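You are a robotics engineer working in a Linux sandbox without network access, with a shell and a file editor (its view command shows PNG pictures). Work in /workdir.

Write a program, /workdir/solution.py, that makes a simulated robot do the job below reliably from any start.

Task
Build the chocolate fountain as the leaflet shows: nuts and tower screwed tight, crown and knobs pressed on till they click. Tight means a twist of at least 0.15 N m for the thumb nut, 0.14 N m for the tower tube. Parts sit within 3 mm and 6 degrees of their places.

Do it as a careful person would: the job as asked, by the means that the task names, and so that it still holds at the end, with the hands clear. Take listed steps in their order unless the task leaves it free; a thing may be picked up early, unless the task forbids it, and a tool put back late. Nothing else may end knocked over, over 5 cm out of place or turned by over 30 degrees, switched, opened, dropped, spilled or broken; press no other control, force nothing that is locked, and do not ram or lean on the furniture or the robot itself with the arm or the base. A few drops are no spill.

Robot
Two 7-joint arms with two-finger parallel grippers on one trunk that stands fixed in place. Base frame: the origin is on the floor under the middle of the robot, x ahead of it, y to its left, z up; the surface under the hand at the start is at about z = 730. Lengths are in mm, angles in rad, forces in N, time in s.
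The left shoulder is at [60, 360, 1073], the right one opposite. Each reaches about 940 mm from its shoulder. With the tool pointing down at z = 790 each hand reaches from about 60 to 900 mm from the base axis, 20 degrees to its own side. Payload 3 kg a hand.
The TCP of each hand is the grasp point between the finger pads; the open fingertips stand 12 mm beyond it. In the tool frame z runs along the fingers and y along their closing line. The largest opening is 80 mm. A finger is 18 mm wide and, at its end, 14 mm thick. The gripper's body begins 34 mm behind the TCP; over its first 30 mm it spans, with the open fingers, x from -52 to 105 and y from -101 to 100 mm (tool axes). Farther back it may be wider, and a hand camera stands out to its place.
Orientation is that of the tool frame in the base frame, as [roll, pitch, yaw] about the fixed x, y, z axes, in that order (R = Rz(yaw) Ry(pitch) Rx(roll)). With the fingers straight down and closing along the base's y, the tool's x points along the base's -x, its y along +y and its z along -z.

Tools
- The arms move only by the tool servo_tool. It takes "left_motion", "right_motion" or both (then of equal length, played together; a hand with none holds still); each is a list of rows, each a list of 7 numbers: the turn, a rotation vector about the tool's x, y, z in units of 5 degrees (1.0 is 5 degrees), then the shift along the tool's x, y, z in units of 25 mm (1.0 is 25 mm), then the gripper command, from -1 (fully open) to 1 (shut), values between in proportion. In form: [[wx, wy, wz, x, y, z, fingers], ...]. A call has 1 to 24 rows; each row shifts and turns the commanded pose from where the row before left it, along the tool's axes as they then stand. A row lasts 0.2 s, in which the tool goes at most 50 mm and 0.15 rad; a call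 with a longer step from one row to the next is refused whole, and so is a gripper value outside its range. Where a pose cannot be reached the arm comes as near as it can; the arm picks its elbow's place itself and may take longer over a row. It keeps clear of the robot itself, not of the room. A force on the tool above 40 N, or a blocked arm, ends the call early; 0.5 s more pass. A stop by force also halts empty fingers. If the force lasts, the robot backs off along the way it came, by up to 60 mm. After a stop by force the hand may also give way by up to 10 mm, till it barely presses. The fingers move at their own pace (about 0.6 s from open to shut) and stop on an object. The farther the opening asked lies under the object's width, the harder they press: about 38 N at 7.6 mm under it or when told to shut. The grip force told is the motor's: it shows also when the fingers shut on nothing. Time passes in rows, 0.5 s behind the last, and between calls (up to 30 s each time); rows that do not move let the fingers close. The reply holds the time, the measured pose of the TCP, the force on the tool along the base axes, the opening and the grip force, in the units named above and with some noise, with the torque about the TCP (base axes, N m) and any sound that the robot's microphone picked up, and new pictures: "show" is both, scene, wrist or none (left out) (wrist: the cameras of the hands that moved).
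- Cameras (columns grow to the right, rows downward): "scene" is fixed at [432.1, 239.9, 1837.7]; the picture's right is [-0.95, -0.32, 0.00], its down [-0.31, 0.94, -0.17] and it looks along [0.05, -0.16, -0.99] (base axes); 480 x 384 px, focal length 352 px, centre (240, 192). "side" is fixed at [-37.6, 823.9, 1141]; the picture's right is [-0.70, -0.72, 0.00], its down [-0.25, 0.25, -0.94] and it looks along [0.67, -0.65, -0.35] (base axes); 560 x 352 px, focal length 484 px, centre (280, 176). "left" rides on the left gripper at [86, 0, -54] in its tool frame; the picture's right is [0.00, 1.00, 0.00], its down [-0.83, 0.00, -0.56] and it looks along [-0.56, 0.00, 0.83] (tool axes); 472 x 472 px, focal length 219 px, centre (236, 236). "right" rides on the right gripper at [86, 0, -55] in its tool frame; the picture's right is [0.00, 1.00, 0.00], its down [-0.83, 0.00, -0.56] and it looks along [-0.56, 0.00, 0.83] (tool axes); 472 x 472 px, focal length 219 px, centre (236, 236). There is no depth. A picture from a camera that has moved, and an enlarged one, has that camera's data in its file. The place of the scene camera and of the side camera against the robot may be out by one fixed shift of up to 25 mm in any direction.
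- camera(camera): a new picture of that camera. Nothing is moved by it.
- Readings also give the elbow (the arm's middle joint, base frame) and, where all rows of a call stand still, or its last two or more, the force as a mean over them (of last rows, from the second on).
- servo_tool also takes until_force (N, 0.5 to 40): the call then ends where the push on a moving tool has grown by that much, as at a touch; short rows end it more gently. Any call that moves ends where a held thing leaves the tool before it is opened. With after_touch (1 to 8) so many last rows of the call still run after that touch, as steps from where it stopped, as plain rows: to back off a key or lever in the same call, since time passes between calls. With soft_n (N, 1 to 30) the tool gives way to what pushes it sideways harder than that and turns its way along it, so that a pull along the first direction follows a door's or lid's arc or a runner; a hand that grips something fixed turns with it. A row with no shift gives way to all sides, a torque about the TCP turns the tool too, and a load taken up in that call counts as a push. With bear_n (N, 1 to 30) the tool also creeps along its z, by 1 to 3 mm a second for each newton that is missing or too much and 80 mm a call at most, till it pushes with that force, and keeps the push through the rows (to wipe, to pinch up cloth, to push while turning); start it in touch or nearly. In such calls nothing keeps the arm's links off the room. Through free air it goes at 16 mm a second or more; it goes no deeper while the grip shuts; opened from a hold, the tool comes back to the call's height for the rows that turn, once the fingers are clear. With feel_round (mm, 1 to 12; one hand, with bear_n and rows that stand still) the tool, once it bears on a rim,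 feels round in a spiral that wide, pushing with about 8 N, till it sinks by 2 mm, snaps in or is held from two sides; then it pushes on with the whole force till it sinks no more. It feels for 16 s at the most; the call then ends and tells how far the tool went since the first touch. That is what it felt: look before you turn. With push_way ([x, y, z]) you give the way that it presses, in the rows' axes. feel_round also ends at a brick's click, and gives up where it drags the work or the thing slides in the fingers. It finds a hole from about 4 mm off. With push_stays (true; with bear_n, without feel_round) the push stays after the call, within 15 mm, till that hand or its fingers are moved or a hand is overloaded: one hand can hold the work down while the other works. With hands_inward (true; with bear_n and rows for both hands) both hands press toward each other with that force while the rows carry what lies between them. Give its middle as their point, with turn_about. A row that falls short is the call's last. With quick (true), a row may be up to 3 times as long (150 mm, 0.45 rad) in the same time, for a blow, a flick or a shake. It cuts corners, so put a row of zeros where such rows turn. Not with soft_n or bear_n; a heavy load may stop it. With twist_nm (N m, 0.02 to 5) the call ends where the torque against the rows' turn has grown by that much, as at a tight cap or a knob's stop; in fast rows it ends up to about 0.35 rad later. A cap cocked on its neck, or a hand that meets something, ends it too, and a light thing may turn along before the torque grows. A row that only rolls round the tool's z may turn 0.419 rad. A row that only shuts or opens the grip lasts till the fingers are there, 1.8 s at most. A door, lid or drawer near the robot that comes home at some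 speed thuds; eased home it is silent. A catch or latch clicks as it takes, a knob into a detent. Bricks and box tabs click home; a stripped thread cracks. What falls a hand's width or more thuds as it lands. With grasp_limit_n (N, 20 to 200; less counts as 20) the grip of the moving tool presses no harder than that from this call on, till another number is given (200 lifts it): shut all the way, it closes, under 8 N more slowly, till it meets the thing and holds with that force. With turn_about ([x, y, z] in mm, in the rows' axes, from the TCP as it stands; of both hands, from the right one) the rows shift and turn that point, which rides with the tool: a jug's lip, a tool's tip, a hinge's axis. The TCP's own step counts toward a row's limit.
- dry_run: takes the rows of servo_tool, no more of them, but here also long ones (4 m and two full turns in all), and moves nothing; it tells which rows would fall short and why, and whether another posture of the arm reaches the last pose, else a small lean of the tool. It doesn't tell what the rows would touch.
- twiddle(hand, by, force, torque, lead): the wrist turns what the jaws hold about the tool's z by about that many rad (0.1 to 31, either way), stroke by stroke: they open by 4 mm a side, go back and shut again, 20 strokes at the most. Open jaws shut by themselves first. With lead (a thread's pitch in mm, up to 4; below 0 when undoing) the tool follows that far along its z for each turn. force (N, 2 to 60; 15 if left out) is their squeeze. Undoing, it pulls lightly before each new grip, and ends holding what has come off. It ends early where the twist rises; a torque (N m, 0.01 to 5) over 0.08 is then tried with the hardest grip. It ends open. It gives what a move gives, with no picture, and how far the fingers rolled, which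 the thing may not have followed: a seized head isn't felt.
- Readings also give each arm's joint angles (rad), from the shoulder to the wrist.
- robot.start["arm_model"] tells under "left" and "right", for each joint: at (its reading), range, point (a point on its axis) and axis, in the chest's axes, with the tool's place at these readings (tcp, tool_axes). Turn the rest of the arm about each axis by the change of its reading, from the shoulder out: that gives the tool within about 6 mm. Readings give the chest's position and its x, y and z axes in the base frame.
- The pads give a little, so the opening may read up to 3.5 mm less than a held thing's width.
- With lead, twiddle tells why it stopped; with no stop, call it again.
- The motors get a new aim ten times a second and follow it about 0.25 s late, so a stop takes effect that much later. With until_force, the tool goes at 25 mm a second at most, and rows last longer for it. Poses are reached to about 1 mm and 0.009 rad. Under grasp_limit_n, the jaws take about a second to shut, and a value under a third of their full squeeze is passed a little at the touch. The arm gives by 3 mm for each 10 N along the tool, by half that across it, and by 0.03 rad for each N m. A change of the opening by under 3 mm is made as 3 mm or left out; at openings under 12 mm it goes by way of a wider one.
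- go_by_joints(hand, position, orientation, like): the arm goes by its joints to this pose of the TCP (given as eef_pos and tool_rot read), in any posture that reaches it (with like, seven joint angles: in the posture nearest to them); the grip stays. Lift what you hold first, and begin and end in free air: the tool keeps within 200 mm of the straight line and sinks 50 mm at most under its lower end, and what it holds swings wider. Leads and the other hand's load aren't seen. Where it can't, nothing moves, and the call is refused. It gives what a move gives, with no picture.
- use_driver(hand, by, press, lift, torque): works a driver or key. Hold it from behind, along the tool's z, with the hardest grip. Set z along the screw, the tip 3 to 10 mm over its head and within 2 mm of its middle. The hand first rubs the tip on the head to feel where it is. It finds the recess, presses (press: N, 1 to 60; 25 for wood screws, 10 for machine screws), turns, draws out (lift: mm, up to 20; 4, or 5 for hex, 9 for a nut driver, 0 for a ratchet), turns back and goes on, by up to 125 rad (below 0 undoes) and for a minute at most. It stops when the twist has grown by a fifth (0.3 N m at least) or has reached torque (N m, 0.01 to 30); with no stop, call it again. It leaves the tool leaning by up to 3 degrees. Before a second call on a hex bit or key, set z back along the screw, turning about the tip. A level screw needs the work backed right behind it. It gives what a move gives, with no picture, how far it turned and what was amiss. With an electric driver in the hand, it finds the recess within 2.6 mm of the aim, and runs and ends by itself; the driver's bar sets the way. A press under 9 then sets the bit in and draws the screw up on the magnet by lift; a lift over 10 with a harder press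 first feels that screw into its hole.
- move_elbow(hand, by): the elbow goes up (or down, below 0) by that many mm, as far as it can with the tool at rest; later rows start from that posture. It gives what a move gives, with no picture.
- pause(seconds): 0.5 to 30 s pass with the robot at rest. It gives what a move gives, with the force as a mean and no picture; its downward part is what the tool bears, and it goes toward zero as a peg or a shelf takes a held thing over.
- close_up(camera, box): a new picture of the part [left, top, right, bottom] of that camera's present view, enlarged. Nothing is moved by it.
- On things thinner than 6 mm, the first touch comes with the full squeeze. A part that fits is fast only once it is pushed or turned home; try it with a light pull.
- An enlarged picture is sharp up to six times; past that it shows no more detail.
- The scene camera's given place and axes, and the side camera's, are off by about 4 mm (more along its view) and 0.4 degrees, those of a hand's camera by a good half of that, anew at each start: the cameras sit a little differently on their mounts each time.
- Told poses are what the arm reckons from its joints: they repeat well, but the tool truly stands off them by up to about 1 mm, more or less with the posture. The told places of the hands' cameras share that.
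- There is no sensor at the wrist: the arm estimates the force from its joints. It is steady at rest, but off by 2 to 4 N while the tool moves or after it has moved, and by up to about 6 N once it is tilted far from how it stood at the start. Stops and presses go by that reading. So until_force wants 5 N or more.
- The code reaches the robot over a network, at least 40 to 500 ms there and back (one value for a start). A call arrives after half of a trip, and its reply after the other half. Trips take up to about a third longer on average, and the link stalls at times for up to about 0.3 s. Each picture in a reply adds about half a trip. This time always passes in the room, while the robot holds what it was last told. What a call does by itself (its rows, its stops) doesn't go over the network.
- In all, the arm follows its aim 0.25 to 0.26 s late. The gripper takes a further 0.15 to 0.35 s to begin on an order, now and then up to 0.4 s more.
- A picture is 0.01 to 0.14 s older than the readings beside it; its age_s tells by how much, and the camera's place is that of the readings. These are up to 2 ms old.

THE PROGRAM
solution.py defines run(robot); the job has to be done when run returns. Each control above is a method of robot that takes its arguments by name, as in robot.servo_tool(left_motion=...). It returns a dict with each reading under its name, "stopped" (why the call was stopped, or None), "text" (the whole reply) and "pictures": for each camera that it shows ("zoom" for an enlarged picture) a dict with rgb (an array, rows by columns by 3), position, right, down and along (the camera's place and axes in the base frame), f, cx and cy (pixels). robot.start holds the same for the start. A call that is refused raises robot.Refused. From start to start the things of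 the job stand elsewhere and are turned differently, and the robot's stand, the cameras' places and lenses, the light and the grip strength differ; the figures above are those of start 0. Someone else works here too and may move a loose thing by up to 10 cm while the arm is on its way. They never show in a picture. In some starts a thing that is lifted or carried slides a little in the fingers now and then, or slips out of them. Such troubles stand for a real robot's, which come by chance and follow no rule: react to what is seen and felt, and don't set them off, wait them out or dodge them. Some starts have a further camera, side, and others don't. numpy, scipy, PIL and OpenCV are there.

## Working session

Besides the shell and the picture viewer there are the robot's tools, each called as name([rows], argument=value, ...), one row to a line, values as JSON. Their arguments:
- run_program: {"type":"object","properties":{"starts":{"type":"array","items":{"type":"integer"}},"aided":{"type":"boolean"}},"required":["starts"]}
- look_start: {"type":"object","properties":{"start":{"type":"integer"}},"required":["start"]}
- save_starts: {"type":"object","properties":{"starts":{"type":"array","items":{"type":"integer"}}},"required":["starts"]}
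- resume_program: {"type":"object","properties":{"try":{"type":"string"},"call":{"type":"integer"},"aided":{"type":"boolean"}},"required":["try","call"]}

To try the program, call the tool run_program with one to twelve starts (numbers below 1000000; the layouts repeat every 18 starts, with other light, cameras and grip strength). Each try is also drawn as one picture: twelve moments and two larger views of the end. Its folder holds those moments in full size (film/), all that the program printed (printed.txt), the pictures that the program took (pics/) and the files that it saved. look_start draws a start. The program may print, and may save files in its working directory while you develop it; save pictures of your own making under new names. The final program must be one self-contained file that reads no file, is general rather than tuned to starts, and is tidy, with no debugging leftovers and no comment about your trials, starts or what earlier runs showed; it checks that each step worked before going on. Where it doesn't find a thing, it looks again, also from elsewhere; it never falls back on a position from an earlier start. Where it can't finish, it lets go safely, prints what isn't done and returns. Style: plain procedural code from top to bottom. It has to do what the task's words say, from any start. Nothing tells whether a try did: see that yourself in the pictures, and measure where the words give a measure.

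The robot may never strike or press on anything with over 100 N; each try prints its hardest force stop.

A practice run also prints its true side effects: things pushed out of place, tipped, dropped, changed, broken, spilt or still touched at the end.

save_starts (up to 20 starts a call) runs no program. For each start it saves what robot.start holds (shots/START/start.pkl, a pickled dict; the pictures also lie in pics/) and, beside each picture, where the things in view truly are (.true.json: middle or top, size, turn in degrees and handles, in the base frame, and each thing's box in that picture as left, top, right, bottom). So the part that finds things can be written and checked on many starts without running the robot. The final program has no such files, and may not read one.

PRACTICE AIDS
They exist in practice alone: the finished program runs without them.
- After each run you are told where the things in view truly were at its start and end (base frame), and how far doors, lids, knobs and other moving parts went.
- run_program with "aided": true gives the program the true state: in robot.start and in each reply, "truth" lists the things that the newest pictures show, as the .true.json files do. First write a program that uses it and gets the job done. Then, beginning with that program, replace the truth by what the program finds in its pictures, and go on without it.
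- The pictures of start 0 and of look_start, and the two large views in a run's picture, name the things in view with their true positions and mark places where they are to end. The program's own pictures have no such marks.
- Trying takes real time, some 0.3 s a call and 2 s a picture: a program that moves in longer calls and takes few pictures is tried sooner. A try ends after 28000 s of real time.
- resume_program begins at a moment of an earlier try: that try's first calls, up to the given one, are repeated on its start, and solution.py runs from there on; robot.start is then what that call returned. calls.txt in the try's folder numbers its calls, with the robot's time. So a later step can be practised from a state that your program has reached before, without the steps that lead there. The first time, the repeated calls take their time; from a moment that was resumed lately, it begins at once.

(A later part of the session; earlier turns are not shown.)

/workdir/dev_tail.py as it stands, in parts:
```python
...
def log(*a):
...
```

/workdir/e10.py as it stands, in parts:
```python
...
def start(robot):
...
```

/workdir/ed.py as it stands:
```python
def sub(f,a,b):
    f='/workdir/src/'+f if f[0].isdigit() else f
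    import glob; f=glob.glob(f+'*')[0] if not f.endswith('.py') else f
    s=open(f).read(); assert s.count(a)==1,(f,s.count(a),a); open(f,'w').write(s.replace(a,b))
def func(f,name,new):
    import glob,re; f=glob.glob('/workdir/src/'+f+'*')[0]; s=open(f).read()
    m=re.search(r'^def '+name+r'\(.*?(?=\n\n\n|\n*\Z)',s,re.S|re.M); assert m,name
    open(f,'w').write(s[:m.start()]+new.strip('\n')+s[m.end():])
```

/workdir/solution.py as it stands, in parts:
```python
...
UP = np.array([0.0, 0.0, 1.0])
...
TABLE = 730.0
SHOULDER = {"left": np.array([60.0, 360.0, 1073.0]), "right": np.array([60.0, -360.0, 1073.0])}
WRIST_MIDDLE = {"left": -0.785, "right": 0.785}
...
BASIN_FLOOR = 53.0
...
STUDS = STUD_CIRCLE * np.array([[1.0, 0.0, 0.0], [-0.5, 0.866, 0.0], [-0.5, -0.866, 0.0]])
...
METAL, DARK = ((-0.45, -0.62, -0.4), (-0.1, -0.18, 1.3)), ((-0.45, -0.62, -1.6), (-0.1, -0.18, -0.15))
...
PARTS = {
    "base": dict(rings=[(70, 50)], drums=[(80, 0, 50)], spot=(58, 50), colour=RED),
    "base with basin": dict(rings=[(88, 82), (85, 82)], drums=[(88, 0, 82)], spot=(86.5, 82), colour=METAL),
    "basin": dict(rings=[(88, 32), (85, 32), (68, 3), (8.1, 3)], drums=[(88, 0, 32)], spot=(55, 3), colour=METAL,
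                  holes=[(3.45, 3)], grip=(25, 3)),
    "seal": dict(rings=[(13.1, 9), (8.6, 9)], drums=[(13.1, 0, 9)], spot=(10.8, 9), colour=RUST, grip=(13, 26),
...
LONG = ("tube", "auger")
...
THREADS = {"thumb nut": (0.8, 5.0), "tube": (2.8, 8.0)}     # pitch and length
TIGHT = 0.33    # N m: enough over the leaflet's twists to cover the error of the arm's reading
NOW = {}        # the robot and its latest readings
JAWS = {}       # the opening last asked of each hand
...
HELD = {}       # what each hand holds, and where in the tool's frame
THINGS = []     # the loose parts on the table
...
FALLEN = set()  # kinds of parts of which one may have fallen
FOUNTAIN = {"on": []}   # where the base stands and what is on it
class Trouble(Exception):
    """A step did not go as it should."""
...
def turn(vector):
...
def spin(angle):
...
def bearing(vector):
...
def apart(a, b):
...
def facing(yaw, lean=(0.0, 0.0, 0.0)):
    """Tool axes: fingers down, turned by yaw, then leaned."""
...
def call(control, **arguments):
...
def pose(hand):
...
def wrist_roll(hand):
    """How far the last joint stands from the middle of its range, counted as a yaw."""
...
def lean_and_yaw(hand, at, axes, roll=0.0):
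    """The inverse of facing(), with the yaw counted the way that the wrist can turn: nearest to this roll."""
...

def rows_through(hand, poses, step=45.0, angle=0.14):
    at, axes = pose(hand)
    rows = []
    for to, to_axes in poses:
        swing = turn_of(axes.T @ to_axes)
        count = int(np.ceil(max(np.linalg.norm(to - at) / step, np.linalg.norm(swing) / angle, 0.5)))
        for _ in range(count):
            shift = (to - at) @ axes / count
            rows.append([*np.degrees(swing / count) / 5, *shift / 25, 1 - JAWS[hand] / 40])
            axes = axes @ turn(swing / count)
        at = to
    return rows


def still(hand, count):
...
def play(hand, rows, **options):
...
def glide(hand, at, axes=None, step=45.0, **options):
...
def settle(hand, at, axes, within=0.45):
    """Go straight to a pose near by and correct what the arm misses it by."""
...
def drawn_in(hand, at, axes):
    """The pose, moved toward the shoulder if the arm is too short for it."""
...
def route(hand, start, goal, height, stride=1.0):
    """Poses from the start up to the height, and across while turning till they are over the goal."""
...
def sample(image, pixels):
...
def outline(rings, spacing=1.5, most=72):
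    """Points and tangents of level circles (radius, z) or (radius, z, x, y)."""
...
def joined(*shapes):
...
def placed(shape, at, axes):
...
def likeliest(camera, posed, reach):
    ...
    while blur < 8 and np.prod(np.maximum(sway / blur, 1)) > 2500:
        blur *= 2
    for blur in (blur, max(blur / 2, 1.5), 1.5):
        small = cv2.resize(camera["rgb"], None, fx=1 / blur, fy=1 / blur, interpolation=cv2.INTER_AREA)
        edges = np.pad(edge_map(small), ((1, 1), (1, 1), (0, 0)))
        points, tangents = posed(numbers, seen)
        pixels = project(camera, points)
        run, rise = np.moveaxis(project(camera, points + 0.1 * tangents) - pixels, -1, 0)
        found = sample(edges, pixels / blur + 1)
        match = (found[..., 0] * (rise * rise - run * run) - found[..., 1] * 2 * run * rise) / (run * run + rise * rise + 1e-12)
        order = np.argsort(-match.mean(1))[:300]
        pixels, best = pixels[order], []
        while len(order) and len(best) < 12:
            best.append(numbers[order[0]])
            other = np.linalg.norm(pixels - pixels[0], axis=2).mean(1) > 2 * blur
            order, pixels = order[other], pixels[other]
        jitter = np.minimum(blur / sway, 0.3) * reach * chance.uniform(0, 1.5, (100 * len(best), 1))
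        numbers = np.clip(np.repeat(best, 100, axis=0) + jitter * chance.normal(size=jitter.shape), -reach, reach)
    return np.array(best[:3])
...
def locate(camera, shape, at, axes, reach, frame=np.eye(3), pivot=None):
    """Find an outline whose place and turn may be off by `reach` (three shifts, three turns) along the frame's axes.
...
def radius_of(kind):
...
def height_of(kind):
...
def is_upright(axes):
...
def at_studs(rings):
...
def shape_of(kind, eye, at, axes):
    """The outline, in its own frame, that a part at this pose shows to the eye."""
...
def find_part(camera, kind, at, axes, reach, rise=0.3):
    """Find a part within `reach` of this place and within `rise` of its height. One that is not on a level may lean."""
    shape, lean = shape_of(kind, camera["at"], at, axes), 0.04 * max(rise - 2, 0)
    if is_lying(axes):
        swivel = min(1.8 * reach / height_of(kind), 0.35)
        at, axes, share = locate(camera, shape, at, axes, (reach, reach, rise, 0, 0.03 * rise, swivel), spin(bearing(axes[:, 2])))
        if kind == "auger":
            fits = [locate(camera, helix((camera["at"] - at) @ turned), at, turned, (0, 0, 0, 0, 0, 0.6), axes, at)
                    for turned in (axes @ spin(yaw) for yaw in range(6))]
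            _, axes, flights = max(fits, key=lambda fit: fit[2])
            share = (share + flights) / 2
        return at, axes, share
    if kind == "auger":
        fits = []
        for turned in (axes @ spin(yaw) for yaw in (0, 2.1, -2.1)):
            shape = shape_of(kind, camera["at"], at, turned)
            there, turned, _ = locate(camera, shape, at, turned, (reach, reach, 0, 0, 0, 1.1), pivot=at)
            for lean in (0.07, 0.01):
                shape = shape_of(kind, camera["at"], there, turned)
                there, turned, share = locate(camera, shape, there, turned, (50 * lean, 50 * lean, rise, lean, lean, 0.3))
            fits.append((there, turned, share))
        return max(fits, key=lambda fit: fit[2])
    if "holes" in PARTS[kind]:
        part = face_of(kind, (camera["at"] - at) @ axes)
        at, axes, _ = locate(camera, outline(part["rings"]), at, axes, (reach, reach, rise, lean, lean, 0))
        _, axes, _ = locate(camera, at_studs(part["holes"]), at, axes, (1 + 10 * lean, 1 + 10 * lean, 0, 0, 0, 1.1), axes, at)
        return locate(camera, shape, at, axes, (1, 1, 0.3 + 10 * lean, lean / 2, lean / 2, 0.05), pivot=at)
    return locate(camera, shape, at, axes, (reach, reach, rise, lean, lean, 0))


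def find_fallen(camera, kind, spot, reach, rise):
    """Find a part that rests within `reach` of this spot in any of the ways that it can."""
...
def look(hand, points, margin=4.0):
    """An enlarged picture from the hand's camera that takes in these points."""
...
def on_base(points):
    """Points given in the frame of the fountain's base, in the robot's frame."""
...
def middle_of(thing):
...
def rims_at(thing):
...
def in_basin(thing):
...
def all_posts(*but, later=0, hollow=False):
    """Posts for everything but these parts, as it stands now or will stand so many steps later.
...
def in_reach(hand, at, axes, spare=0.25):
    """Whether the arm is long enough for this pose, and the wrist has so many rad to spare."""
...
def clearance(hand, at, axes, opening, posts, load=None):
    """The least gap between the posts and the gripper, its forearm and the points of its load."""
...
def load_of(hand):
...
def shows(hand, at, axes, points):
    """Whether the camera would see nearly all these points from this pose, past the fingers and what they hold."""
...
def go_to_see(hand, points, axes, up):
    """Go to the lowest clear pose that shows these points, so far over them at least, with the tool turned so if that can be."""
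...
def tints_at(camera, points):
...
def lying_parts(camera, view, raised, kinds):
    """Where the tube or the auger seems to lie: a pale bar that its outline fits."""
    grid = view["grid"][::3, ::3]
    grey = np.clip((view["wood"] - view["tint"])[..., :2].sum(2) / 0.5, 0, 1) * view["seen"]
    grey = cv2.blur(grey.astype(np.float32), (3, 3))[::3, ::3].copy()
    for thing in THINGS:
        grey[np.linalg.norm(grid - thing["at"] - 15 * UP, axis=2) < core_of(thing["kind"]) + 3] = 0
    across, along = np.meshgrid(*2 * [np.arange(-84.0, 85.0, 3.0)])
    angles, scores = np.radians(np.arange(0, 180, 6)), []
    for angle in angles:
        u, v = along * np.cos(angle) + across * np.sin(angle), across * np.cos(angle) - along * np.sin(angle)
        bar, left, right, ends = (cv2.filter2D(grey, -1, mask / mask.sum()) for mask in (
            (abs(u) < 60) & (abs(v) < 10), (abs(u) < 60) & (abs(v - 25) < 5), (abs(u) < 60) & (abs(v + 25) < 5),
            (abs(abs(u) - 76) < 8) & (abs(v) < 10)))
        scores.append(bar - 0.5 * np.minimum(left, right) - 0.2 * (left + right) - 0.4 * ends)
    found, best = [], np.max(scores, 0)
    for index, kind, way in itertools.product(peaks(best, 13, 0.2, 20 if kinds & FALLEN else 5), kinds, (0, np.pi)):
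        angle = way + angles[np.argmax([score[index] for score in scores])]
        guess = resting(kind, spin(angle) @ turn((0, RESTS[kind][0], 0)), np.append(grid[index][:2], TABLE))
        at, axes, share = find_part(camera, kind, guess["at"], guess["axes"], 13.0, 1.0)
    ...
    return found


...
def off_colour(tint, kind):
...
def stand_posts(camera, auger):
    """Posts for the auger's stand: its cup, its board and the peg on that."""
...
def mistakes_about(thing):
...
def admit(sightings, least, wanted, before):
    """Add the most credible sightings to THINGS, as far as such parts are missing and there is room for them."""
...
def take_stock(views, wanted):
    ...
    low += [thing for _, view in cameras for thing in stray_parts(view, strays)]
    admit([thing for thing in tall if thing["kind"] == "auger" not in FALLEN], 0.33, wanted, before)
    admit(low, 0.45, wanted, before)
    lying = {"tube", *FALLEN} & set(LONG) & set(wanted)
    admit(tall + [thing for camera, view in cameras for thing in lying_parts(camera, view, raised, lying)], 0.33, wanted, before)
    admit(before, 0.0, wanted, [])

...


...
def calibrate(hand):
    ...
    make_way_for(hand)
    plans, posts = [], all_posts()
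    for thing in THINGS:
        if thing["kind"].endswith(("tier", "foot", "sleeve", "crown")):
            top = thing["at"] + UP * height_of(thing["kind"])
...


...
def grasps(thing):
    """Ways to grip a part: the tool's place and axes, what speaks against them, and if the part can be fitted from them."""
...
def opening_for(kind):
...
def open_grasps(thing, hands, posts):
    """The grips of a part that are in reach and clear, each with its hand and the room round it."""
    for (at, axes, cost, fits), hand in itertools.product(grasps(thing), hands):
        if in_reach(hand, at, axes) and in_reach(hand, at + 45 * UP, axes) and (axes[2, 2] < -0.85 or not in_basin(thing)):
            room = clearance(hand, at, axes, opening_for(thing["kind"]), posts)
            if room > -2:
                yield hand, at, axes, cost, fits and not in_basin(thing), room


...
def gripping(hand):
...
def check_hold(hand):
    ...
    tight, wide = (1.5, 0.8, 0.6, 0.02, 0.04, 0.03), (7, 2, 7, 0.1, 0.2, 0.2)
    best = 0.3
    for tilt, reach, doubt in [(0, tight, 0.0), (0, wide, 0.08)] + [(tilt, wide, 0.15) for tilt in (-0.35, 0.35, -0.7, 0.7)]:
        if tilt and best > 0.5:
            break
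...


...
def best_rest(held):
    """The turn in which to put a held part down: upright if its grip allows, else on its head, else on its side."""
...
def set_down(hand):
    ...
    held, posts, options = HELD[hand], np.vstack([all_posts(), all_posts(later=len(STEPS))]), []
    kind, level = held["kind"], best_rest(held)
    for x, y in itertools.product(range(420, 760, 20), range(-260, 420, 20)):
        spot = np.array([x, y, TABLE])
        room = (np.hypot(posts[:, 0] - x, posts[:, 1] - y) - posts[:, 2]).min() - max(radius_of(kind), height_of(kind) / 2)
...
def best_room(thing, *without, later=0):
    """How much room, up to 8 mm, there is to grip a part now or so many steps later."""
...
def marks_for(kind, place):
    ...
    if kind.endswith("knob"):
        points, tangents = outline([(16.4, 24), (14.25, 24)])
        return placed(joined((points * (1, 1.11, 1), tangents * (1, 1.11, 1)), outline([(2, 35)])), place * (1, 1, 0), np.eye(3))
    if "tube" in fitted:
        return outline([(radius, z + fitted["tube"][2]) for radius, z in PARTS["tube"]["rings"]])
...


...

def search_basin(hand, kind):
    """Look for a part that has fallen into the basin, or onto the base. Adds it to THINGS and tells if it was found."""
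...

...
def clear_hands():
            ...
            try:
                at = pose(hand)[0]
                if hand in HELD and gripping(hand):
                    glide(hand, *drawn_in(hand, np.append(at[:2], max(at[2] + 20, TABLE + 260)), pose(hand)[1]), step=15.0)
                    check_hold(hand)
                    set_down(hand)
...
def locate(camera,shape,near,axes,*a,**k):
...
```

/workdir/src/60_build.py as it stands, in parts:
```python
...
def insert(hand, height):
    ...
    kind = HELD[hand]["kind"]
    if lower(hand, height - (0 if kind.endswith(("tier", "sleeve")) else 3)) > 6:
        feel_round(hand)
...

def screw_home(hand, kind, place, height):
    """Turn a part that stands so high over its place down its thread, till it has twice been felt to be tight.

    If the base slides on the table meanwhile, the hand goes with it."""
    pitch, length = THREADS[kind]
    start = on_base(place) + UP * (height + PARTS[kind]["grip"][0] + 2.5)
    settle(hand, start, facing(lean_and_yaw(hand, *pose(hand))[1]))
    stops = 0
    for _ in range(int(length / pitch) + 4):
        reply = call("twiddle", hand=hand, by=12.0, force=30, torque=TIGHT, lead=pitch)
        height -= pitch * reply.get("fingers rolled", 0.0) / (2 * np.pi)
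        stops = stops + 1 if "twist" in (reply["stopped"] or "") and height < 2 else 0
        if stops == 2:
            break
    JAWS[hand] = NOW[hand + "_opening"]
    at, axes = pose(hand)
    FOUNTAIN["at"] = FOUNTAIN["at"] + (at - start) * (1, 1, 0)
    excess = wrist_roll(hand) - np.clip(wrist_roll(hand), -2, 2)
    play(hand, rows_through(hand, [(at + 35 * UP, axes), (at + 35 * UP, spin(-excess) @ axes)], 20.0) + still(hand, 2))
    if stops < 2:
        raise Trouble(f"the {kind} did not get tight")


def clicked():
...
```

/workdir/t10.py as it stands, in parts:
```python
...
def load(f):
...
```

```bash
cd /workdir && cat > fn.sh <<'E'
f () { awk -v a="$2" -v b="$3" '/^#[0-9]+ /{n=substr($1,2)+0; if(n>b) exit; if(n>=a) p=1} p{print}' runs/$1/log.txt | sed -E 's/ M\[[^]]*\]//; s/the force on the tool changed by as much as was asked.*/force/; s/ +/ /g; s/push_way=\[[^]]*\]//; s/ j\[[^]]*\]//; s/by=12.0 force=30 //' | cut -c1-${4:-190}; }
E
. ./fn.sh; echo 120; f 039_start120 110 118; echo 123; f 039_start123 84 100 330; echo 121; f 039_start121 17 34;  echo 125; f 039_start125 24 36
```

```text
120
#110 servo left=3 t180 [584.6 33.9 836. ] F[ 1.2 -0.1 -0.2] o23.9 g26.5 
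#111 servo left=3 t181 [585. 32.5 835.9] F[ 0.8 0.8 -0.2] o23.9 g25.7 
#112 servo left=8 until_force=7.0 t184 [585. 32.6 822.4] F[0.7 0.1 0.4] o23.9 g26.0 stopped in row 8 (left hand): force
#113 servo left=1 t184 [585. 32.7 822.4] F[0.5 0.3 0.3] o35.0 g0.2 
#114 servo left=3 t186 [586.1 34.5 825.7] F[ 0.6 0.1 -1.2] o35.0 g0.0 
#115 twidd torque=0.33 lead=0.8 t227 [585.9 32.5 826.5] F[ 2.2 -1. -1.8] o37.6 g0.0 fingers rolled: 12.008 | strokes: 5
#116 twidd torque=0.33 lead=0.8 t278 [586.3 33. 827.6] F[ 0.6 -0.2 -0.7] o37.6 g0.0 fingers rolled: 12.008 | strokes: 6
#117 twidd torque=0.33 lead=0.8 t336 [586.1 32.8 827.1] F[ 1.8 0.6 -1.2] o37.2 g0.0 fingers rolled: 12.008 | strokes: 6
#118 twidd torque=0.33 lead=0.8 t367 [585.8 26.1 829.5] F[ 0.8 -0.8 -0.3] o0.0 g20.5 fingers rolled: 3.386 | strokes: 4 | stopped: the grip shut on nothing
123
#84 servo left=4 until_force=9 t184 [378.1 215.3 742.5] F[0.5 0.5 1.5] o37.8 g0.1 
#85 servo left=1 t185 [378. 215.3 742.5] F[0.6 0.4 1.2] o23.6 g2.7 
#86 servo left=3 t187 [378.1 215.1 783.4] F[ 2. 0. -2.] o23.6 g3.1 
#87 servo left=13 t190 [644.3 -53.2 848.7] F[-0.4 1.2 -0.3] o23.6 g2.9 
 loc [596.33 -34.25 729.99] moved [ 0.55 -0.68 -0.01] tilt [ 0. -0.] dyaw 0.2 share 0.67
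 loc [596.4 -34.24 729.99] moved [ 0.62 -0.67 -0.01] tilt [ 0. -0.] dyaw 0.3 share 0.64
 loc [645.47 -53.79 836.44] moved [ 1.14 -0.6 0.26] tilt [-0.13 0.16] dyaw -0.0 share 0.79
 loc [644.87 -53.61 836.9 ] moved [ 0.54 -0.42 0.72] tilt [-0.56 0.62] dyaw -0.3 share 0.83
#90 servo left=6 t193 [596.1 -33.5 822.2] F[1.1 1.2 0.8] o23.6 g3.7 
 loc [597.13 -34.34 809.89] moved [-0.25 -0.28 -0.06] tilt [-0.22 -0.36] dyaw -0.1 share 0.78
 loc [597.06 -34.42 809.91] moved [-0.32 -0.36 -0.04] tilt [-0.59 -0.17] dyaw -0.8 share 0.84
#92 servo left=3 t195 [595. -33.8 822.5] F[1.4 0.4 0.7] o23.6 g3.2 
#93 servo left=16 until_force=7.0 t199 [595.8 -33.9 794.8] F[ 4.2 -1.5 3.5] o25.4 g12.4 
#94 servo left=1 t200 [595.2 -34.6 794.7] F[0.3 0.5 0.7] o36.3 g0.2 stops so far: 1, the hardest at 40 N | stopped in row 1 (left hand): the force on the tool passed its limit at 40 N (the readings are from after the stop); the commanded pose is now the measured one
#95 servo left=2 t201 [595.8 -34.4 828.9] F[ 0.4 0.6 -0.1] o36.3 g0.2 stops so far: 1, the hardest at 40 N
 loc [596.23 -34.77 782.76] moved [-0.1 -0.52 -0.24] tilt [0. 0.] dyaw 0.0 share 0.81
=== checkpoint 02 call 96
-- foot t 201.1
#97 dry every row is in reach
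#98 servo left=9 t204 [760.8 153.2 841.3] F[ 0.1 1.3 -0.3] o80.0 g0.1 stops so far: 1, the hardest at 40 N
 find foot [692.51 135.22 729.99] moved [-2.18 0.47 -0.01] share 0.9
 find foot [692.49 135.24 729.98] moved [-0.02 0.02 -0.01] share 0.9
121
#17 servo left=13 t52 [635.6 471.3 812.3] F[ 1. 0. -0.5] o79.9 g0.0 
 loc [630.56 480.19 754.59] moved [-3.54 8.5 -2.41] tilt [ 0. -0.] dyaw -0.0 share 0.06
!! TROUBLE the left camera could not be measured
#19 servo left=15 t56 [ 381. 518.8 1061.2] F[-0.6 -0.3 0.8] o79.9 g0.1 
#20 servo show=wrist left=10 right=10 t59 [ 555.3 330.2 1199.2] F[-2. -0.7 -2.9] o79.9 g0.0 
#21 servo show=wrist left=3 right=3 t61 [ 645. 330.6 1200.1] F[ 0.9 -1.8 -2.3] o79.9 g0.1 
#22 servo show=wrist left=4 right=4 t63 [ 555.9 420. 1197.8] F[ 0. 0. -1.7] o79.9 g0.0 
#23 servo show=none left=3 right=3 t65 [ 585.2 330.1 1165. ] F[-0.8 1.1 -2.1] o79.9 g0.0 
#32 servo left=10 t100 [ 381.4 521.6 1060.4] F[ 0.2 1.4 -2.3] o79.9 g0.0 
#33 servo right=12 t104 [ 382. -519.7 1059.6] F[ 0.1 -0.3 -0.4] o79.9 g0.1 
SURVEY [('auger', [660.0, -134.0], 0.45), ('thumb nut', [513.0, -157.0], 0.9), ('thumb nut', [406.0, -279.0], 0.9), ('red knob', [498.0, -78.0], 0.87), ('small tier', [524.0, -262.0], 0.85),
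#34 servo left=9 t106 [594.1 385. 925.9] F[ 0.2 0.6 -0.1] o79.9 g0.1 
 loc [592.73 387.07 757.6 ] moved [-1.97 1.22 0.6 ] tilt [-0. -0.] dyaw -0.0 share 0.93
 mount left [-0. -0.29 0.43] [ 0.01 -0. -0. ] misfit 0.14
125
#24 servo right=14 t74 [538.4 -80.2 930.7] F[ 2.3 -1.7 0.4] o80.0 g0.0 
 loc [537.21 -80.33 759.49] moved [-1.01 0.44 -0.51] tilt [ 0. -0.] dyaw -0.0 share 0.98
 mount right [-0. 0.25 -0.36] [-0.01 0. 0. ] misfit 0.12
#26 servo right=13 t78 [538.7 -81.6 815.5] F[ 2.7 -0.5 0. ] o80.0 g0.1 
 loc [535.11 -70.04 759.34] moved [-2.09 10.29 -0.66] tilt [0. 0.] dyaw 0.0 share 0.06
!! TROUBLE the right camera could not be measured
#28 servo right=15 t82 [ 380.6 -520.3 1058.9] F[-0.3 -0.2 0.3] o80.0 g0.0 
#29 servo show=wrist left=11 right=11 t86 [ 556.1 329.5 1199. ] F[-0.2 -0.4 -0.8] o80.0 g0.0 
#30 servo show=wrist left=3 right=3 t88 [ 644.6 330.6 1200.1] F[ 0.5 0.5 -0.6] o80.0 g0.0 
#31 servo show=wrist left=4 right=4 t91 [ 557.3 420.5 1198.8] F[-0.1 -0.4 -0.6] o80.0 g0.1 
#32 servo show=none left=3 right=3 t93 [ 584.6 331.1 1164.8] F[-1. -0.4 -1.6] o80.0 g0.1 
```

```bash
cd /workdir && for r in 129 130 136 120 121 122 123 125; do echo -n "$r: "; grep -B1 -E "^#[0-9]+ twidd" runs/039_start$r/log.txt | grep -v '^--' | python3 -c "
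import sys,re
out=[];z0=None
for l in sys.stdin:
    m=re.search(r't\d+ \[\s*([-\d.]+)\s+([-\d.]+)\s+([-\d.]+)',l)
    if not m: continue
    p=[float(x) for x in m.groups()]
    if 'twidd' not in l: z0=p; h=0; out.append('|'); continue
    r=float(re.search(r'rolled: ([\d.]+)',l).group(1)); h+=r*float(re.search(r'lead=([\d.]+)',l).group(1))/6.283
    out.append(f'{p[2]-z0[2]+h:+.1f}'+('*' if 'stopped' in l else '')+(f'(xy{((p[0]-z0[0])**2+(p[1]-z0[1])**2)**.5:.0f})' if abs(p[0]-z0[0])+abs(p[1]-z0[1])>2.5 else ''))
print(' '.join(out))"; done; ls runs/039_start120/film
```

```text
129: | -0.4 +1.2 +2.0 +2.0* +2.0* | +0.5 +1.3 +2.5 +3.0* +3.4* | +0.5 +2.1 +2.8 +3.2* +3.8* | -0.2 -0.2* -0.1*
130: | -0.1 +0.4 -0.0 -0.3* -0.8* | +0.3 -0.6(xy2) -0.6(xy2) -0.5*(xy2) -0.4* | -0.7 -1.5 -2.0 -1.6* -1.5*(xy2) | -1.1 -0.7* -0.5*
136: | +0.3 +1.4 +1.7 +2.1* +5.3 +6.7* +7.0* | +0.5 +0.5 +0.7 +1.2*(xy2) +1.2*(xy2) | +0.3 +0.1 -0.0 +0.5* +1.2*(xy2) | +0.1 +0.8* +1.0*
120: | +2.3 +5.0 +6.0 +8.8*(xy8) +8.8*(xy8) +8.8*(xy8) +8.8*(xy8) +8.8*(xy8) +8.8*(xy8) +8.8*(xy8) | +0.1* -0.2* | +1.1 +2.7 +3.9 +5.2* +7.2*(xy2) | +0.6 +2.4 +3.7 +4.4* +5.4* | -0.6 +0.3* +0.4*
121: | +0.4 +1.0 +1.8 +3.6* +7.6(xy4) +9.8 +10.5*(xy6) +10.8*(xy4) | +0.6 +2.0 +3.5 +4.3* +5.7* | -0.8 -2.3 -1.8 -1.9* -1.8* | -1.3 -1.8* -2.2*
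122: | +0.4 +1.4 +1.2 +2.4* +2.5* | -0.1 -0.8 -1.3 -1.2* -1.3* | +0.0 +0.4 -0.0 +0.0* +0.2* | -0.8 -1.6* -0.9*
123: | -0.3 +0.6 +1.7 +1.7* +1.5* | -0.4 -1.0 +0.1 +0.9*(xy2) +0.9* | +0.1 +2.1 +2.3 +3.0* +3.1* | +0.3 +0.8* +1.3*
125: | -0.1 +1.2 +2.1 +3.4* +4.0* | +1.0 +2.4 +3.1 +3.0* +4.2*(xy2) | -0.4 +0.1 -0.4 -0.9* -0.8* | -0.7 -0.6* -0.3*
00_0s.png
01_55s.png
02_86s.png
03_109s.png
04_140s.png
05_174s.png
06_367s.png
07_492s.png
08_693s.png
09_912s.png
10_1191s.png
11_1398s.png
```

View /workdir/runs/039_start120/film.png

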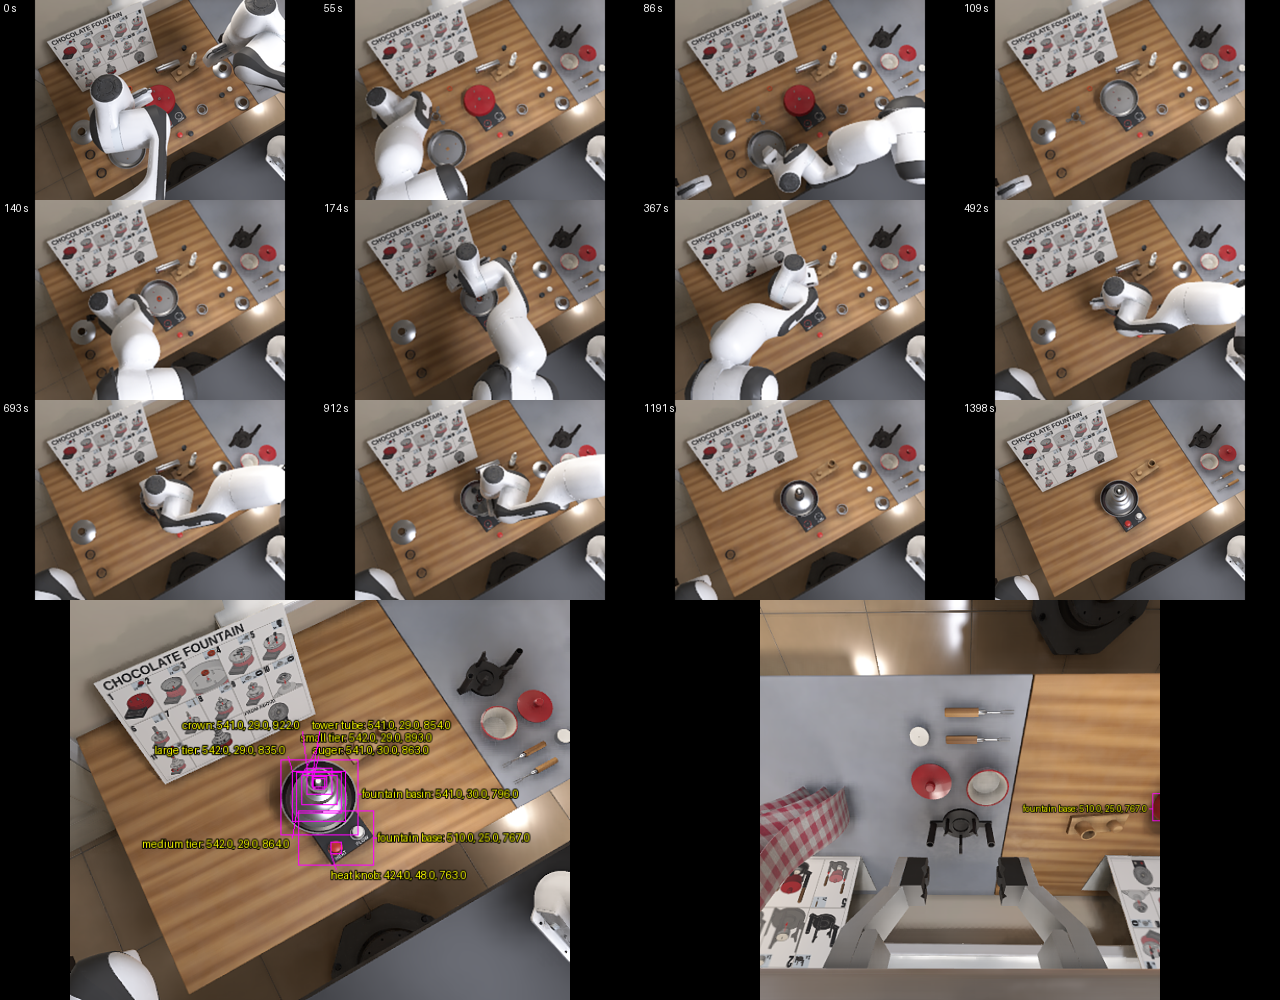

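```bash
cd /workdir && cat > p9.py <<'E'
from ed import *
func('60','screw_home','''
def screw_home(hand, kind, place, height):
    """Turn a part that stands so high over its place down its thread, till it has twice been felt to be tight.

    If the base slides on the table meanwhile, the hand goes with it."""
    (pitch, length), (level, width), stops = THREADS[kind], PARTS[kind]["grip"], 0
    for _ in range(int(length / pitch) + 5):
        settle(hand, on_base(place) + UP * (max(height, 0) + level + 2), plumb(hand))
        reply = call("twiddle", hand=hand, by=8.0, force=30, torque=TIGHT, lead=pitch)
        JAWS[hand] = NOW[hand + "_opening"]
        if JAWS[hand] < width - 5:
            break
        FOUNTAIN["at"] = FOUNTAIN["at"] + (pose(hand)[0] - on_base(place)) * (1, 1, 0)
        height -= pitch * reply.get("fingers rolled", 0.0) / (2 * np.pi)
        stops = stops + 1 if "twist" in (reply["stopped"] or "") and height < 2 else 0
        if stops == 2:
            break
    at, axes = pose(hand)
    back = spin(np.clip(wrist_roll(hand), -2, 2) - wrist_roll(hand))
    play(hand, rows_through(hand, [(at + 35 * UP, axes), (at + 35 * UP, back @ axes)], 20.0) + still(hand, 2))
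    if stops < 2:
        raise Trouble(f"the {kind} did not get tight")
''')
sub('10','''def rows_through(''','''def plumb(hand):
    """The tool's present axes with the lean taken out."""
    return facing(lean_and_yaw(hand, *pose(hand))[1])


def rows_through(''')
s=open('src/60_build.py').read(); s=s.replace('facing(lean_and_yaw(hand, *pose(hand))[1])','plumb(hand)'); open('src/60_build.py','w').write(s)
sub('60','''kind.endswith(("tier", "sleeve")) else 3)) > 6''','''kind.endswith(("tier", "sleeve", "seal")) else 3)) > 6''')
E
python3 p9.py; python3 build.py final; awk 'length>120{n++} END{print n" lines over 120 of "NR}' solution.py; awk 'length>120{print FILENAME":"FNR": "$0}' src/*.py | sed 's/^src\///; s/_[a-z]*.py//' ; python3 - <<'E'
import re,pickle,glob,numpy as np
s=open('/workdir/solution.py').read()
for n in re.findall(r'^def (\w+)',s,re.M)+re.findall(r'^([A-Z_]+) =',s,re.M):
    if len(re.findall(r'\b'+n+r'\b',s))<2: print('unused',n)
print(np.ptp([pickle.load(open(f,'rb'))['chest position'] for f in glob.glob('/workdir/shots/*/start.pkl')],axis=0))
E
```

```text
36 lines over 120 of 1722
10:115:         poses.append((first + share * (last - first), facing(yaw + share * (to_yaw - yaw), lean + share * (to_lean - lean))))
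20:97:     rims = [(radius, z) for radius, z in rims if not any(z == level and 0 < abs(radius - other) < 2 for other, level in rims)]
20:129:         match = (found[..., 0] * (rise * rise - run * run) - found[..., 1] * 2 * run * rise) / (run * run + rise * rise + 1e-12)
20:142:     """For each outline point the nearest clear edge within `span` pixels: its pixel, its normal, and if there is one."""
30:70:         at, axes, share = locate(camera, shape, at, axes, (reach, reach, rise, 0, 0.03 * rise, swivel), spin(bearing(axes[:, 2])))
30:84:                 there, turned, share = locate(camera, shape, there, turned, (50 * lean, 50 * lean, rise, lean, lean, 0.3))
30:90:         _, axes, _ = locate(camera, at_studs(part["holes"]), at, axes, (1 + 10 * lean, 1 + 10 * lean, 0, 0, 0, 1.1), axes, at)
35:32:         return [(*middle_of(thing)[:2], radius, at[2] + max(low * along[2], high * along[2])) for radius, low, high in drums]
35:79:     camera = [(x, y, z) for x, z in ((45, -60), (62, -60), (78, -48), (95, -52), (110, -66), (110, -85)) for y in (-14, 0, 14)]
35:135:             if all(clearance(hand, *each, opening, posts, load) > 14 for each in [*ends, *route(hand, *ends, height, 0.3)]):
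35:176:     """Go to the lowest clear pose that shows these points, so far over them at least, with the tool turned so if that can be."""
35:186:         if in_reach(hand, at, axes, 0.1) and shows(hand, at, axes, points) and clearance(hand, at, axes, JAWS[hand], posts, load) > 9:
40:96:                 found.append({"kind": kind, "at": at * (1, 1, 0) + TABLE * UP, "axes": axes, "score": (merit + share) / 2})
40:140:         bare = any(apart(thing["at"], spot) < 25 and thing["at"][2] < TABLE + 6 for thing in before if thing["kind"] == "auger")
40:267:     admit(tall + [thing for camera, view in cameras for thing in lying_parts(camera, view, raised, lying)], 0.33, wanted, before)
40:276:     for auger in (thing for thing in THINGS if thing["kind"] == "auger" and is_upright(thing["axes"]) and thing["at"][2] > TABLE + 6):
50:13:                          for yaw, side, across, up in ((0, 0, 0, 170), (-1.45, 0, 0, 55), (0, 70, 45, 55), (1.45, 0, 0, 55))]
50:39:     """Ways to grip a part: the tool's place and axes, what speaks against them, and if the part can be fitted from them."""
50:59:             yield at + axes[:, 2] * z - higher * tool[:, 2], tool @ turn((0, lean, 0)), cost, z in (22, 58) and (way, lean) == (1, 0)
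50:105:         if in_reach(hand, at, axes) and in_reach(hand, at + 45 * UP, axes) and (axes[2, 2] < -0.85 or not in_basin(thing)):
50:169:     widths = [PARTS[kind]["grip"][1]] + [2 * radius for radius, _, _ in PARTS[kind]["drums"] if not is_upright(thing["axes"])]
50:202:     for tilt, reach, doubt in [(0, tight, 0.0), (0, wide, 0.08)] + [(tilt, wide, 0.15) for tilt in (-0.35, 0.35, -0.7, 0.7)]:
50:246:         room = (np.hypot(posts[:, 0] - x, posts[:, 1] - y) - posts[:, 2]).min() - max(radius_of(kind), height_of(kind) / 2)
50:254:             if not in_reach(hand, at, axes) or clearance(hand, at + (short + 5) * UP, axes, opening_for(kind), posts, load_of(hand)) < 6:
50:285:     thing = min(things, key=lambda thing: apart(thing["at"], (400, 0)) - 100 * best_room(thing) - 2000 * in_basin(thing))
50:315:             for other in [other for other in THINGS if other is not thing and apart(middle_of(other), middle_of(thing)) < 130]:
50:322:     """Hand a part, held across its middle or by its bottom, to the other hand, which takes it by its top. Returns that hand."""
50:330:         if min(clearance(giver, there, giving, 50, posts, load_of(giver)), clearance(taker, end, taking, 80, posts)) > 30:
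50:338:     at, axes, share = locate(look(taker, placed(shape, at, axes)[0], 8), shape, at, axes, (5, 5, 2, 0.05, 0.05, 0.05), axes)
60:8:         return placed(joined((points * (1, 1.11, 1), tangents * (1, 1.11, 1)), outline([(2, 35)])), place * (1, 1, 0), np.eye(3))
60:34:         fits = [locate(camera, marks, FOUNTAIN["at"], FOUNTAIN["axes"], (3 * k, 3 * k, 0.3, 0, 0, swivel * k)) for k in (1, 4)]
60:45:     """Ways to bring a held part to its place: their merit, the part's turn on the base, and the height to let it go at."""
60:203:                 fitted = any(name == kind and apart(on_base(place), middle_of(thing)) < 15 for name, place in FOUNTAIN["on"])
60:205:                 if not fitted and mistakes_about(thing) < 2 and coloured(0.8 * rims_at(thing) + 0.2 * middle_of(thing)) > 0.6:
60:241:                       "centre": np.array([picture["cx"], picture["cy"]], float), "size": np.array(picture["rgb"].shape[1::-1], float)}
60:252:                     glide(hand, *drawn_in(hand, np.append(at[:2], max(at[2] + 20, TABLE + 260)), pose(hand)[1]), step=15.0)
[0.4 0.3 0.5]
```

```bash
cd /workdir && cat > p10.py <<'E'
from ed import *
sub('10','''        poses.append((first + share * (last - first), facing(yaw + share * (to_yaw - yaw), lean + share * (to_lean - lean))))
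''','''        axes = facing(yaw + share * (to_yaw - yaw), lean + share * (to_lean - lean))
        poses.append((first + share * (last - first), axes))
''')
sub('20','''    rims = [(radius, z) for radius, z in rims if not any(z == level and 0 < abs(radius - other) < 2 for other, level in rims)]
''','''    rims = [(radius, z) for radius, z in rims
            if not any(z == level and 0 < abs(radius - other) < 2 for other, level in rims)]
''')
sub('20','''        found = sample(edges, pixels / blur + 1)
        match = (found[..., 0] * (rise * rise - run * run) - found[..., 1] * 2 * run * rise) / (run * run + rise * rise + 1e-12)
''','''        cos2, sin2 = np.moveaxis(sample(edges, pixels / blur + 1), -1, 0)
        match = (cos2 * (rise * rise - run * run) - sin2 * 2 * run * rise) / (run * run + rise * rise + 1e-12)
''')
sub('20','''the nearest clear edge within `span` pixels: its pixel, its normal, and if there is one.''','''the nearest clear edge within `span` pixels: its pixel and normal, and if there is one.''')
sub('30','''        at, axes, share = locate(camera, shape, at, axes, (reach, reach, rise, 0, 0.03 * rise, swivel), spin(bearing(axes[:, 2])))
''','''        lengthwise = spin(bearing(axes[:, 2]))
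        at, axes, share = locate(camera, shape, at, axes, (reach, reach, rise, 0, 0.03 * rise, swivel), lengthwise)
''')
sub('30','''            for lean in (0.07, 0.01):
                shape = shape_of(kind, camera["at"], there, turned)
                there, turned, share = locate(camera, shape, there, turned, (50 * lean, 50 * lean, rise, lean, lean, 0.3))
''','''            for shift, lean in ((3.5, 0.07), (0.5, 0.01)):
                shape = shape_of(kind, camera["at"], there, turned)
                there, turned, share = locate(camera, shape, there, turned, (shift, shift, rise, lean, lean, 0.3))
''')
sub('30','''        _, axes, _ = locate(camera, at_studs(part["holes"]), at, axes, (1 + 10 * lean, 1 + 10 * lean, 0, 0, 0, 1.1), axes, at)
''','''        shift = 1 + 10 * lean
        _, axes, _ = locate(camera, at_studs(part["holes"]), at, axes, (shift, shift, 0, 0, 0, 1.1), axes, at)
''')
sub('35','''        return [(*middle_of(thing)[:2], radius, at[2] + max(low * along[2], high * along[2])) for radius, low, high in drums]
''','''        x, y, _ = middle_of(thing)
        return [(x, y, radius, at[2] + max(low * along[2], high * along[2])) for radius, low, high in drums]
''')
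sub('35','''    camera = [(x, y, z) for x, z in ((45, -60), (62, -60), (78, -48), (95, -52), (110, -66), (110, -85)) for y in (-14, 0, 14)]
''','''    camera = [(x, y, z) for x, z in ((45, -60), (62, -60), (78, -48), (95, -52), (110, -66), (110, -85))
              for y in (-14, 0, 14)]
''')
sub('35','''            if all(clearance(hand, *each, opening, posts, load) > 14 for each in [*ends, *route(hand, *ends, height, 0.3)]):
''','''            way = [*ends, *route(hand, *ends, height, 0.3)]
            if all(clearance(hand, *each, opening, posts, load) > 14 for each in way):
''')
sub('35','''    """Go to the lowest clear pose that shows these points, so far over them at least, with the tool turned so if that can be."""''','''    """Go to the lowest clear pose that shows these points from so far up at least, turned so if that can be."""''')
sub('35','''        if in_reach(hand, at, axes, 0.1) and shows(hand, at, axes, points) and clearance(hand, at, axes, JAWS[hand], posts, load) > 9:
''','''        if (in_reach(hand, at, axes, 0.1) and shows(hand, at, axes, points)
                and clearance(hand, at, axes, JAWS[hand], posts, load) > 9):
''')
sub('40','''                found.append({"kind": kind, "at": at * (1, 1, 0) + TABLE * UP, "axes": axes, "score": (merit + share) / 2})
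''','''                found.append({"kind": kind, "at": np.append(at[:2], TABLE), "axes": axes, "score": (merit + share) / 2})
''')
sub('40','''        bare = any(apart(thing["at"], spot) < 25 and thing["at"][2] < TABLE + 6 for thing in before if thing["kind"] == "auger")
''','''        bare = any(thing["kind"] == "auger" and apart(thing["at"], spot) < 25 and thing["at"][2] < TABLE + 6
                   for thing in before)
''')
sub('40','''    lying = {"tube", *FALLEN} & set(LONG) & set(wanted)
    admit(tall + [thing for camera, view in cameras for thing in lying_parts(camera, view, raised, lying)], 0.33, wanted, before)
''','''    toppled = {"tube", *FALLEN} & set(LONG) & set(wanted)
    lying = [thing for camera, view in cameras for thing in lying_parts(camera, view, raised, toppled)]
    admit(tall + lying, 0.33, wanted, before)
''')
sub('40','''    admit([thing for thing in tall if thing["kind"] == "auger" not in FALLEN], 0.33, wanted, before)
''','''    if "auger" not in FALLEN:
        admit([thing for thing in tall if thing["kind"] == "auger"], 0.33, wanted, before)
''')
sub('40','''    for auger in (thing for thing in THINGS if thing["kind"] == "auger" and is_upright(thing["axes"]) and thing["at"][2] > TABLE + 6):
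        FOUNTAIN["stand"] = stand_posts(min(cameras, key=lambda entry: apart(entry[0]["at"], auger["at"]))[0], auger)
''','''    for thing in THINGS:
        if thing["kind"] == "auger" and is_upright(thing["axes"]) and thing["at"][2] > TABLE + 6:
            camera, _ = min(cameras, key=lambda entry: apart(entry[0]["at"], thing["at"]))
            FOUNTAIN["stand"] = stand_posts(camera, thing)
''')
sub('50','''    plans, posts = [], all_posts()
''','''    plans, posts = [], all_posts()
    stations = ((0, 0, 0, 170), (-1.45, 0, 0, 55), (0, 70, 45, 55), (1.45, 0, 0, 55))
''')
sub('50','''in ((0, 0, 0, 170), (-1.45, 0, 0, 55), (0, 70, 45, 55), (1.45, 0, 0, 55))]''','''in stations]''')
sub('50','''"""Ways to grip a part: the tool's place and axes, what speaks against them, and if the part can be fitted from them."""''','''"""Ways to grip a part: the tool's place and axes, what speaks against them, and if they serve for fitting it."""''')
sub('50','''            yield at + axes[:, 2] * z - higher * tool[:, 2], tool @ turn((0, lean, 0)), cost, z in (22, 58) and (way, lean) == (1, 0)
''','''            fits = z in (22, 58) and (way, lean) == (1, 0)
            yield at + axes[:, 2] * z - higher * tool[:, 2], tool @ turn((0, lean, 0)), cost, fits
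''')
sub('50','''    for (at, axes, cost, fits), hand in itertools.product(grasps(thing), hands):
        if in_reach(hand, at, axes) and in_reach(hand, at + 45 * UP, axes) and (axes[2, 2] < -0.85 or not in_basin(thing)):
''','''    inside = in_basin(thing)
    for (at, axes, cost, fits), hand in itertools.product(grasps(thing), hands):
        if in_reach(hand, at, axes) and in_reach(hand, at + 45 * UP, axes) and (axes[2, 2] < -0.85 or not inside):
''')
sub('50','''fits and not in_basin(thing), room''','''fits and not inside, room''')
sub('50','''    widths = [PARTS[kind]["grip"][1]] + [2 * radius for radius, _, _ in PARTS[kind]["drums"] if not is_upright(thing["axes"])]
''','''    widths = [PARTS[kind]["grip"][1]]
    if not is_upright(thing["axes"]):
        widths += [2 * radius for radius, _, _ in PARTS[kind]["drums"]]
''')
sub('50','''    best = 0.3
    for tilt, reach, doubt in [(0, tight, 0.0), (0, wide, 0.08)] + [(tilt, wide, 0.15) for tilt in (-0.35, 0.35, -0.7, 0.7)]:
''','''    guesses = [(0, tight, 0.0), (0, wide, 0.08)] + [(tilt, wide, 0.15) for tilt in (-0.35, 0.35, -0.7, 0.7)]
    best = 0.3
    for tilt, reach, doubt in guesses:
''')
sub('50','''    kind, level = held["kind"], best_rest(held)
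''','''    kind, level = held["kind"], best_rest(held)
    size = max(radius_of(kind), height_of(kind) / 2)
''')
sub('50',''' - posts[:, 2]).min() - max(radius_of(kind), height_of(kind) / 2)''',''' - posts[:, 2]).min() - size''')
sub('50','''            if not in_reach(hand, at, axes) or clearance(hand, at + (short + 5) * UP, axes, opening_for(kind), posts, load_of(hand)) < 6:
''','''            if (not in_reach(hand, at, axes)
                    or clearance(hand, at + (short + 5) * UP, axes, opening_for(kind), posts, load_of(hand)) < 6):
''')
sub('50','''    thing = min(things, key=lambda thing: apart(thing["at"], (400, 0)) - 100 * best_room(thing) - 2000 * in_basin(thing))
''','''    thing = max(things, key=lambda each: (in_basin(each), 100 * best_room(each) - apart(each["at"], (400, 0))))
''')
sub('50','''            for other in [other for other in THINGS if other is not thing and apart(middle_of(other), middle_of(thing)) < 130]:
''','''            near = [other for other in THINGS if other is not thing and apart(middle_of(other), middle_of(thing)) < 130]
            for other in near:
''')
sub('50','''    """Hand a part, held across its middle or by its bottom, to the other hand, which takes it by its top. Returns that hand."""''','''    """Let the other hand take by its top a part that is held by its middle or its bottom. Returns that hand."""''')
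sub('50','''        if min(clearance(giver, there, giving, 50, posts, load_of(giver)), clearance(taker, end, taking, 80, posts)) > 30:
''','''        rooms = clearance(giver, there, giving, 50, posts, load_of(giver)), clearance(taker, end, taking, 80, posts)
        if min(rooms) > 30:
''')
sub('50','''    at, axes, share = locate(look(taker, placed(shape, at, axes)[0], 8), shape, at, axes, (5, 5, 2, 0.05, 0.05, 0.05), axes)
''','''    camera = look(taker, placed(shape, at, axes)[0], 8)
    at, axes, share = locate(camera, shape, at, axes, (5, 5, 2, 0.05, 0.05, 0.05), axes)
''')
sub('60','''        points, tangents = outline([(16.4, 24), (14.25, 24)])
        return placed(joined((points * (1, 1.11, 1), tangents * (1, 1.11, 1)), outline([(2, 35)])), place * (1, 1, 0), np.eye(3))
''','''        printed_ring = placed(outline([(16.4, 24), (14.25, 24)]), 0, np.diag([1, 1.11, 1]))
        return placed(joined(printed_ring, outline([(2, 35)])), place * (1, 1, 0), np.eye(3))
''')
sub('60','''        fits = [locate(camera, marks, FOUNTAIN["at"], FOUNTAIN["axes"], (3 * k, 3 * k, 0.3, 0, 0, swivel * k)) for k in (1, 4)]
''','''        fits = [locate(camera, marks, FOUNTAIN["at"], FOUNTAIN["axes"], (3 * k, 3 * k, 0.3, 0, 0, swivel * k))
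                for k in (1, 4)]
''')
sub('60','''"""Ways to bring a held part to its place: their merit, the part's turn on the base, and the height to let it go at."""''','''"""Ways to bring a held part to its place: their merit, its turn on the base, and the height to let it go at."""''')
func('60','search_basin','''
def colour_share(camera, points, kind, floor):
    """The share of these points that have the part's colour, judged against that of the basin's floor."""
    table = np.median(tints_at(camera, floor), axis=0) - np.mean(METAL, axis=0)
    return PARTS[kind]["colour"] == METAL or (off_colour(tints_at(camera, points) - table, kind) < 0.1).mean()


def is_mounted(thing):
    """Whether this is a part that has been fitted, or a nut that sits on a stud."""
    kind, middle = thing["kind"], middle_of(thing)
    on_stud = kind in THREADS and is_upright(thing["axes"]) and any(apart(stud, middle) < 8 for stud in on_base(STUDS))
    return on_stud or any(name == kind and apart(on_base(place), middle) < 15 for name, place in FOUNTAIN["on"])


def search_basin(hand, kind):
    """Look for a part that has fallen into the basin, or onto the base. Adds it to THINGS and tells if it was found."""
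    spots = itertools.product(range(-66, 67, 3), repeat=2)
    floor = on_base([(x, y, BASIN_FLOOR + 8) for x, y in spots if np.hypot(x, y) < 68])
    for yaw in (0.0, 1.2):
        go_to_see(hand, floor, facing(bearing(FOUNTAIN["at"] - SHOULDER[hand]) + WRIST_MIDDLE[hand] + yaw), 100)
        camera, sightings = look(hand, floor, 25 + radius_of(kind)), []
        for x, y in itertools.product(range(-60, 61, 20), repeat=2):
            spot = on_base((x, y, BASIN_FLOOR + 8))
            around = floor[np.linalg.norm(floor - spot, axis=1) < 15]
            if np.hypot(x, y) < 75 and colour_share(camera, around, kind, floor) > 0.2:
                at, axes, share = find_fallen(camera, kind, spot, 12.0, 10.0)
                thing = {"kind": kind, "at": at, "axes": axes, "score": share}
                body = 0.8 * rims_at(thing) + 0.2 * middle_of(thing)
                if not is_mounted(thing) and mistakes_about(thing) < 2 and colour_share(camera, body, kind, floor) > 0.6:
                    sightings.append(thing)
        best = max(sightings, key=lambda thing: thing["score"], default=None)
        if best and best["score"] > 0.5 and in_basin(best):
            THINGS[:] = [thing for thing in THINGS if thing["kind"] != kind or not in_basin(thing)] + [best]
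            return True
    return False
''')
sub('60','''                if not is_mounted(thing) and mistakes_about(thing) < 2 and colour_share(camera, body, kind, floor) > 0.6:
''','''                credible = mistakes_about(thing) < 2 and colour_share(camera, body, kind, floor) > 0.6
                if credible and not is_mounted(thing):
''')
sub('60','''                      "centre": np.array([picture["cx"], picture["cy"]], float), "size": np.array(picture["rgb"].shape[1::-1], float)}''','''                      "centre": np.array([picture["cx"], picture["cy"]], float),
                      "size": np.array(picture["rgb"].shape[1::-1], float)}''')
sub('60','''                at = pose(hand)[0]
                if hand in HELD and gripping(hand):
                    glide(hand, *drawn_in(hand, np.append(at[:2], max(at[2] + 20, TABLE + 260)), pose(hand)[1]), step=15.0)
''','''                at, axes = pose(hand)
                if hand in HELD and gripping(hand):
                    glide(hand, *drawn_in(hand, np.append(at[:2], max(at[2] + 20, TABLE + 260)), axes), step=15.0)
''')
E
python3 p10.py && python3 build.py final && awk 'length>120{print FNR": "$0}' solution.py; (timeout 500 python3 t21.py 0 0 3 10 2>&1 | cut -c1-200); ls runs/02[89]* -d | tr '\n' ' '
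```

```text
Traceback (most recent call last):
  File "/workdir/t21.py", line 26, in <module>
    for k in sys.argv[1]: test(int(s),k)
                          ~~~~^^^^^^^^^^
  File "/workdir/t21.py", line 14, in test
    try: take_stock(loadv(s,k),ALL)
                    ~~~~~^^^^^
  File "/workdir/t21.py", line 7, in loadv
    f=glob.glob(f'/workdir/runs/02[89]_start{s}/survey{k}.pkl')[0]
      ~~~~~~~~~~~~~~~~~~~~~~~~~~~~~~~~~~~~~~~~~~~~~~~~~~~~~~~~~^^^
IndexError: list index out of range
runs/028_start36 runs/028_start37 runs/028_start38 runs/028_start39 runs/028_start40 runs/028_start41 runs/028_start42 runs/028_start43 runs/028_start44 runs/029_start45 runs/029_start46 runs/029_start47 runs/029_start48 runs/029_start49 runs/029_start50 runs/029_start51 runs/029_start52 runs/029_start53 
```

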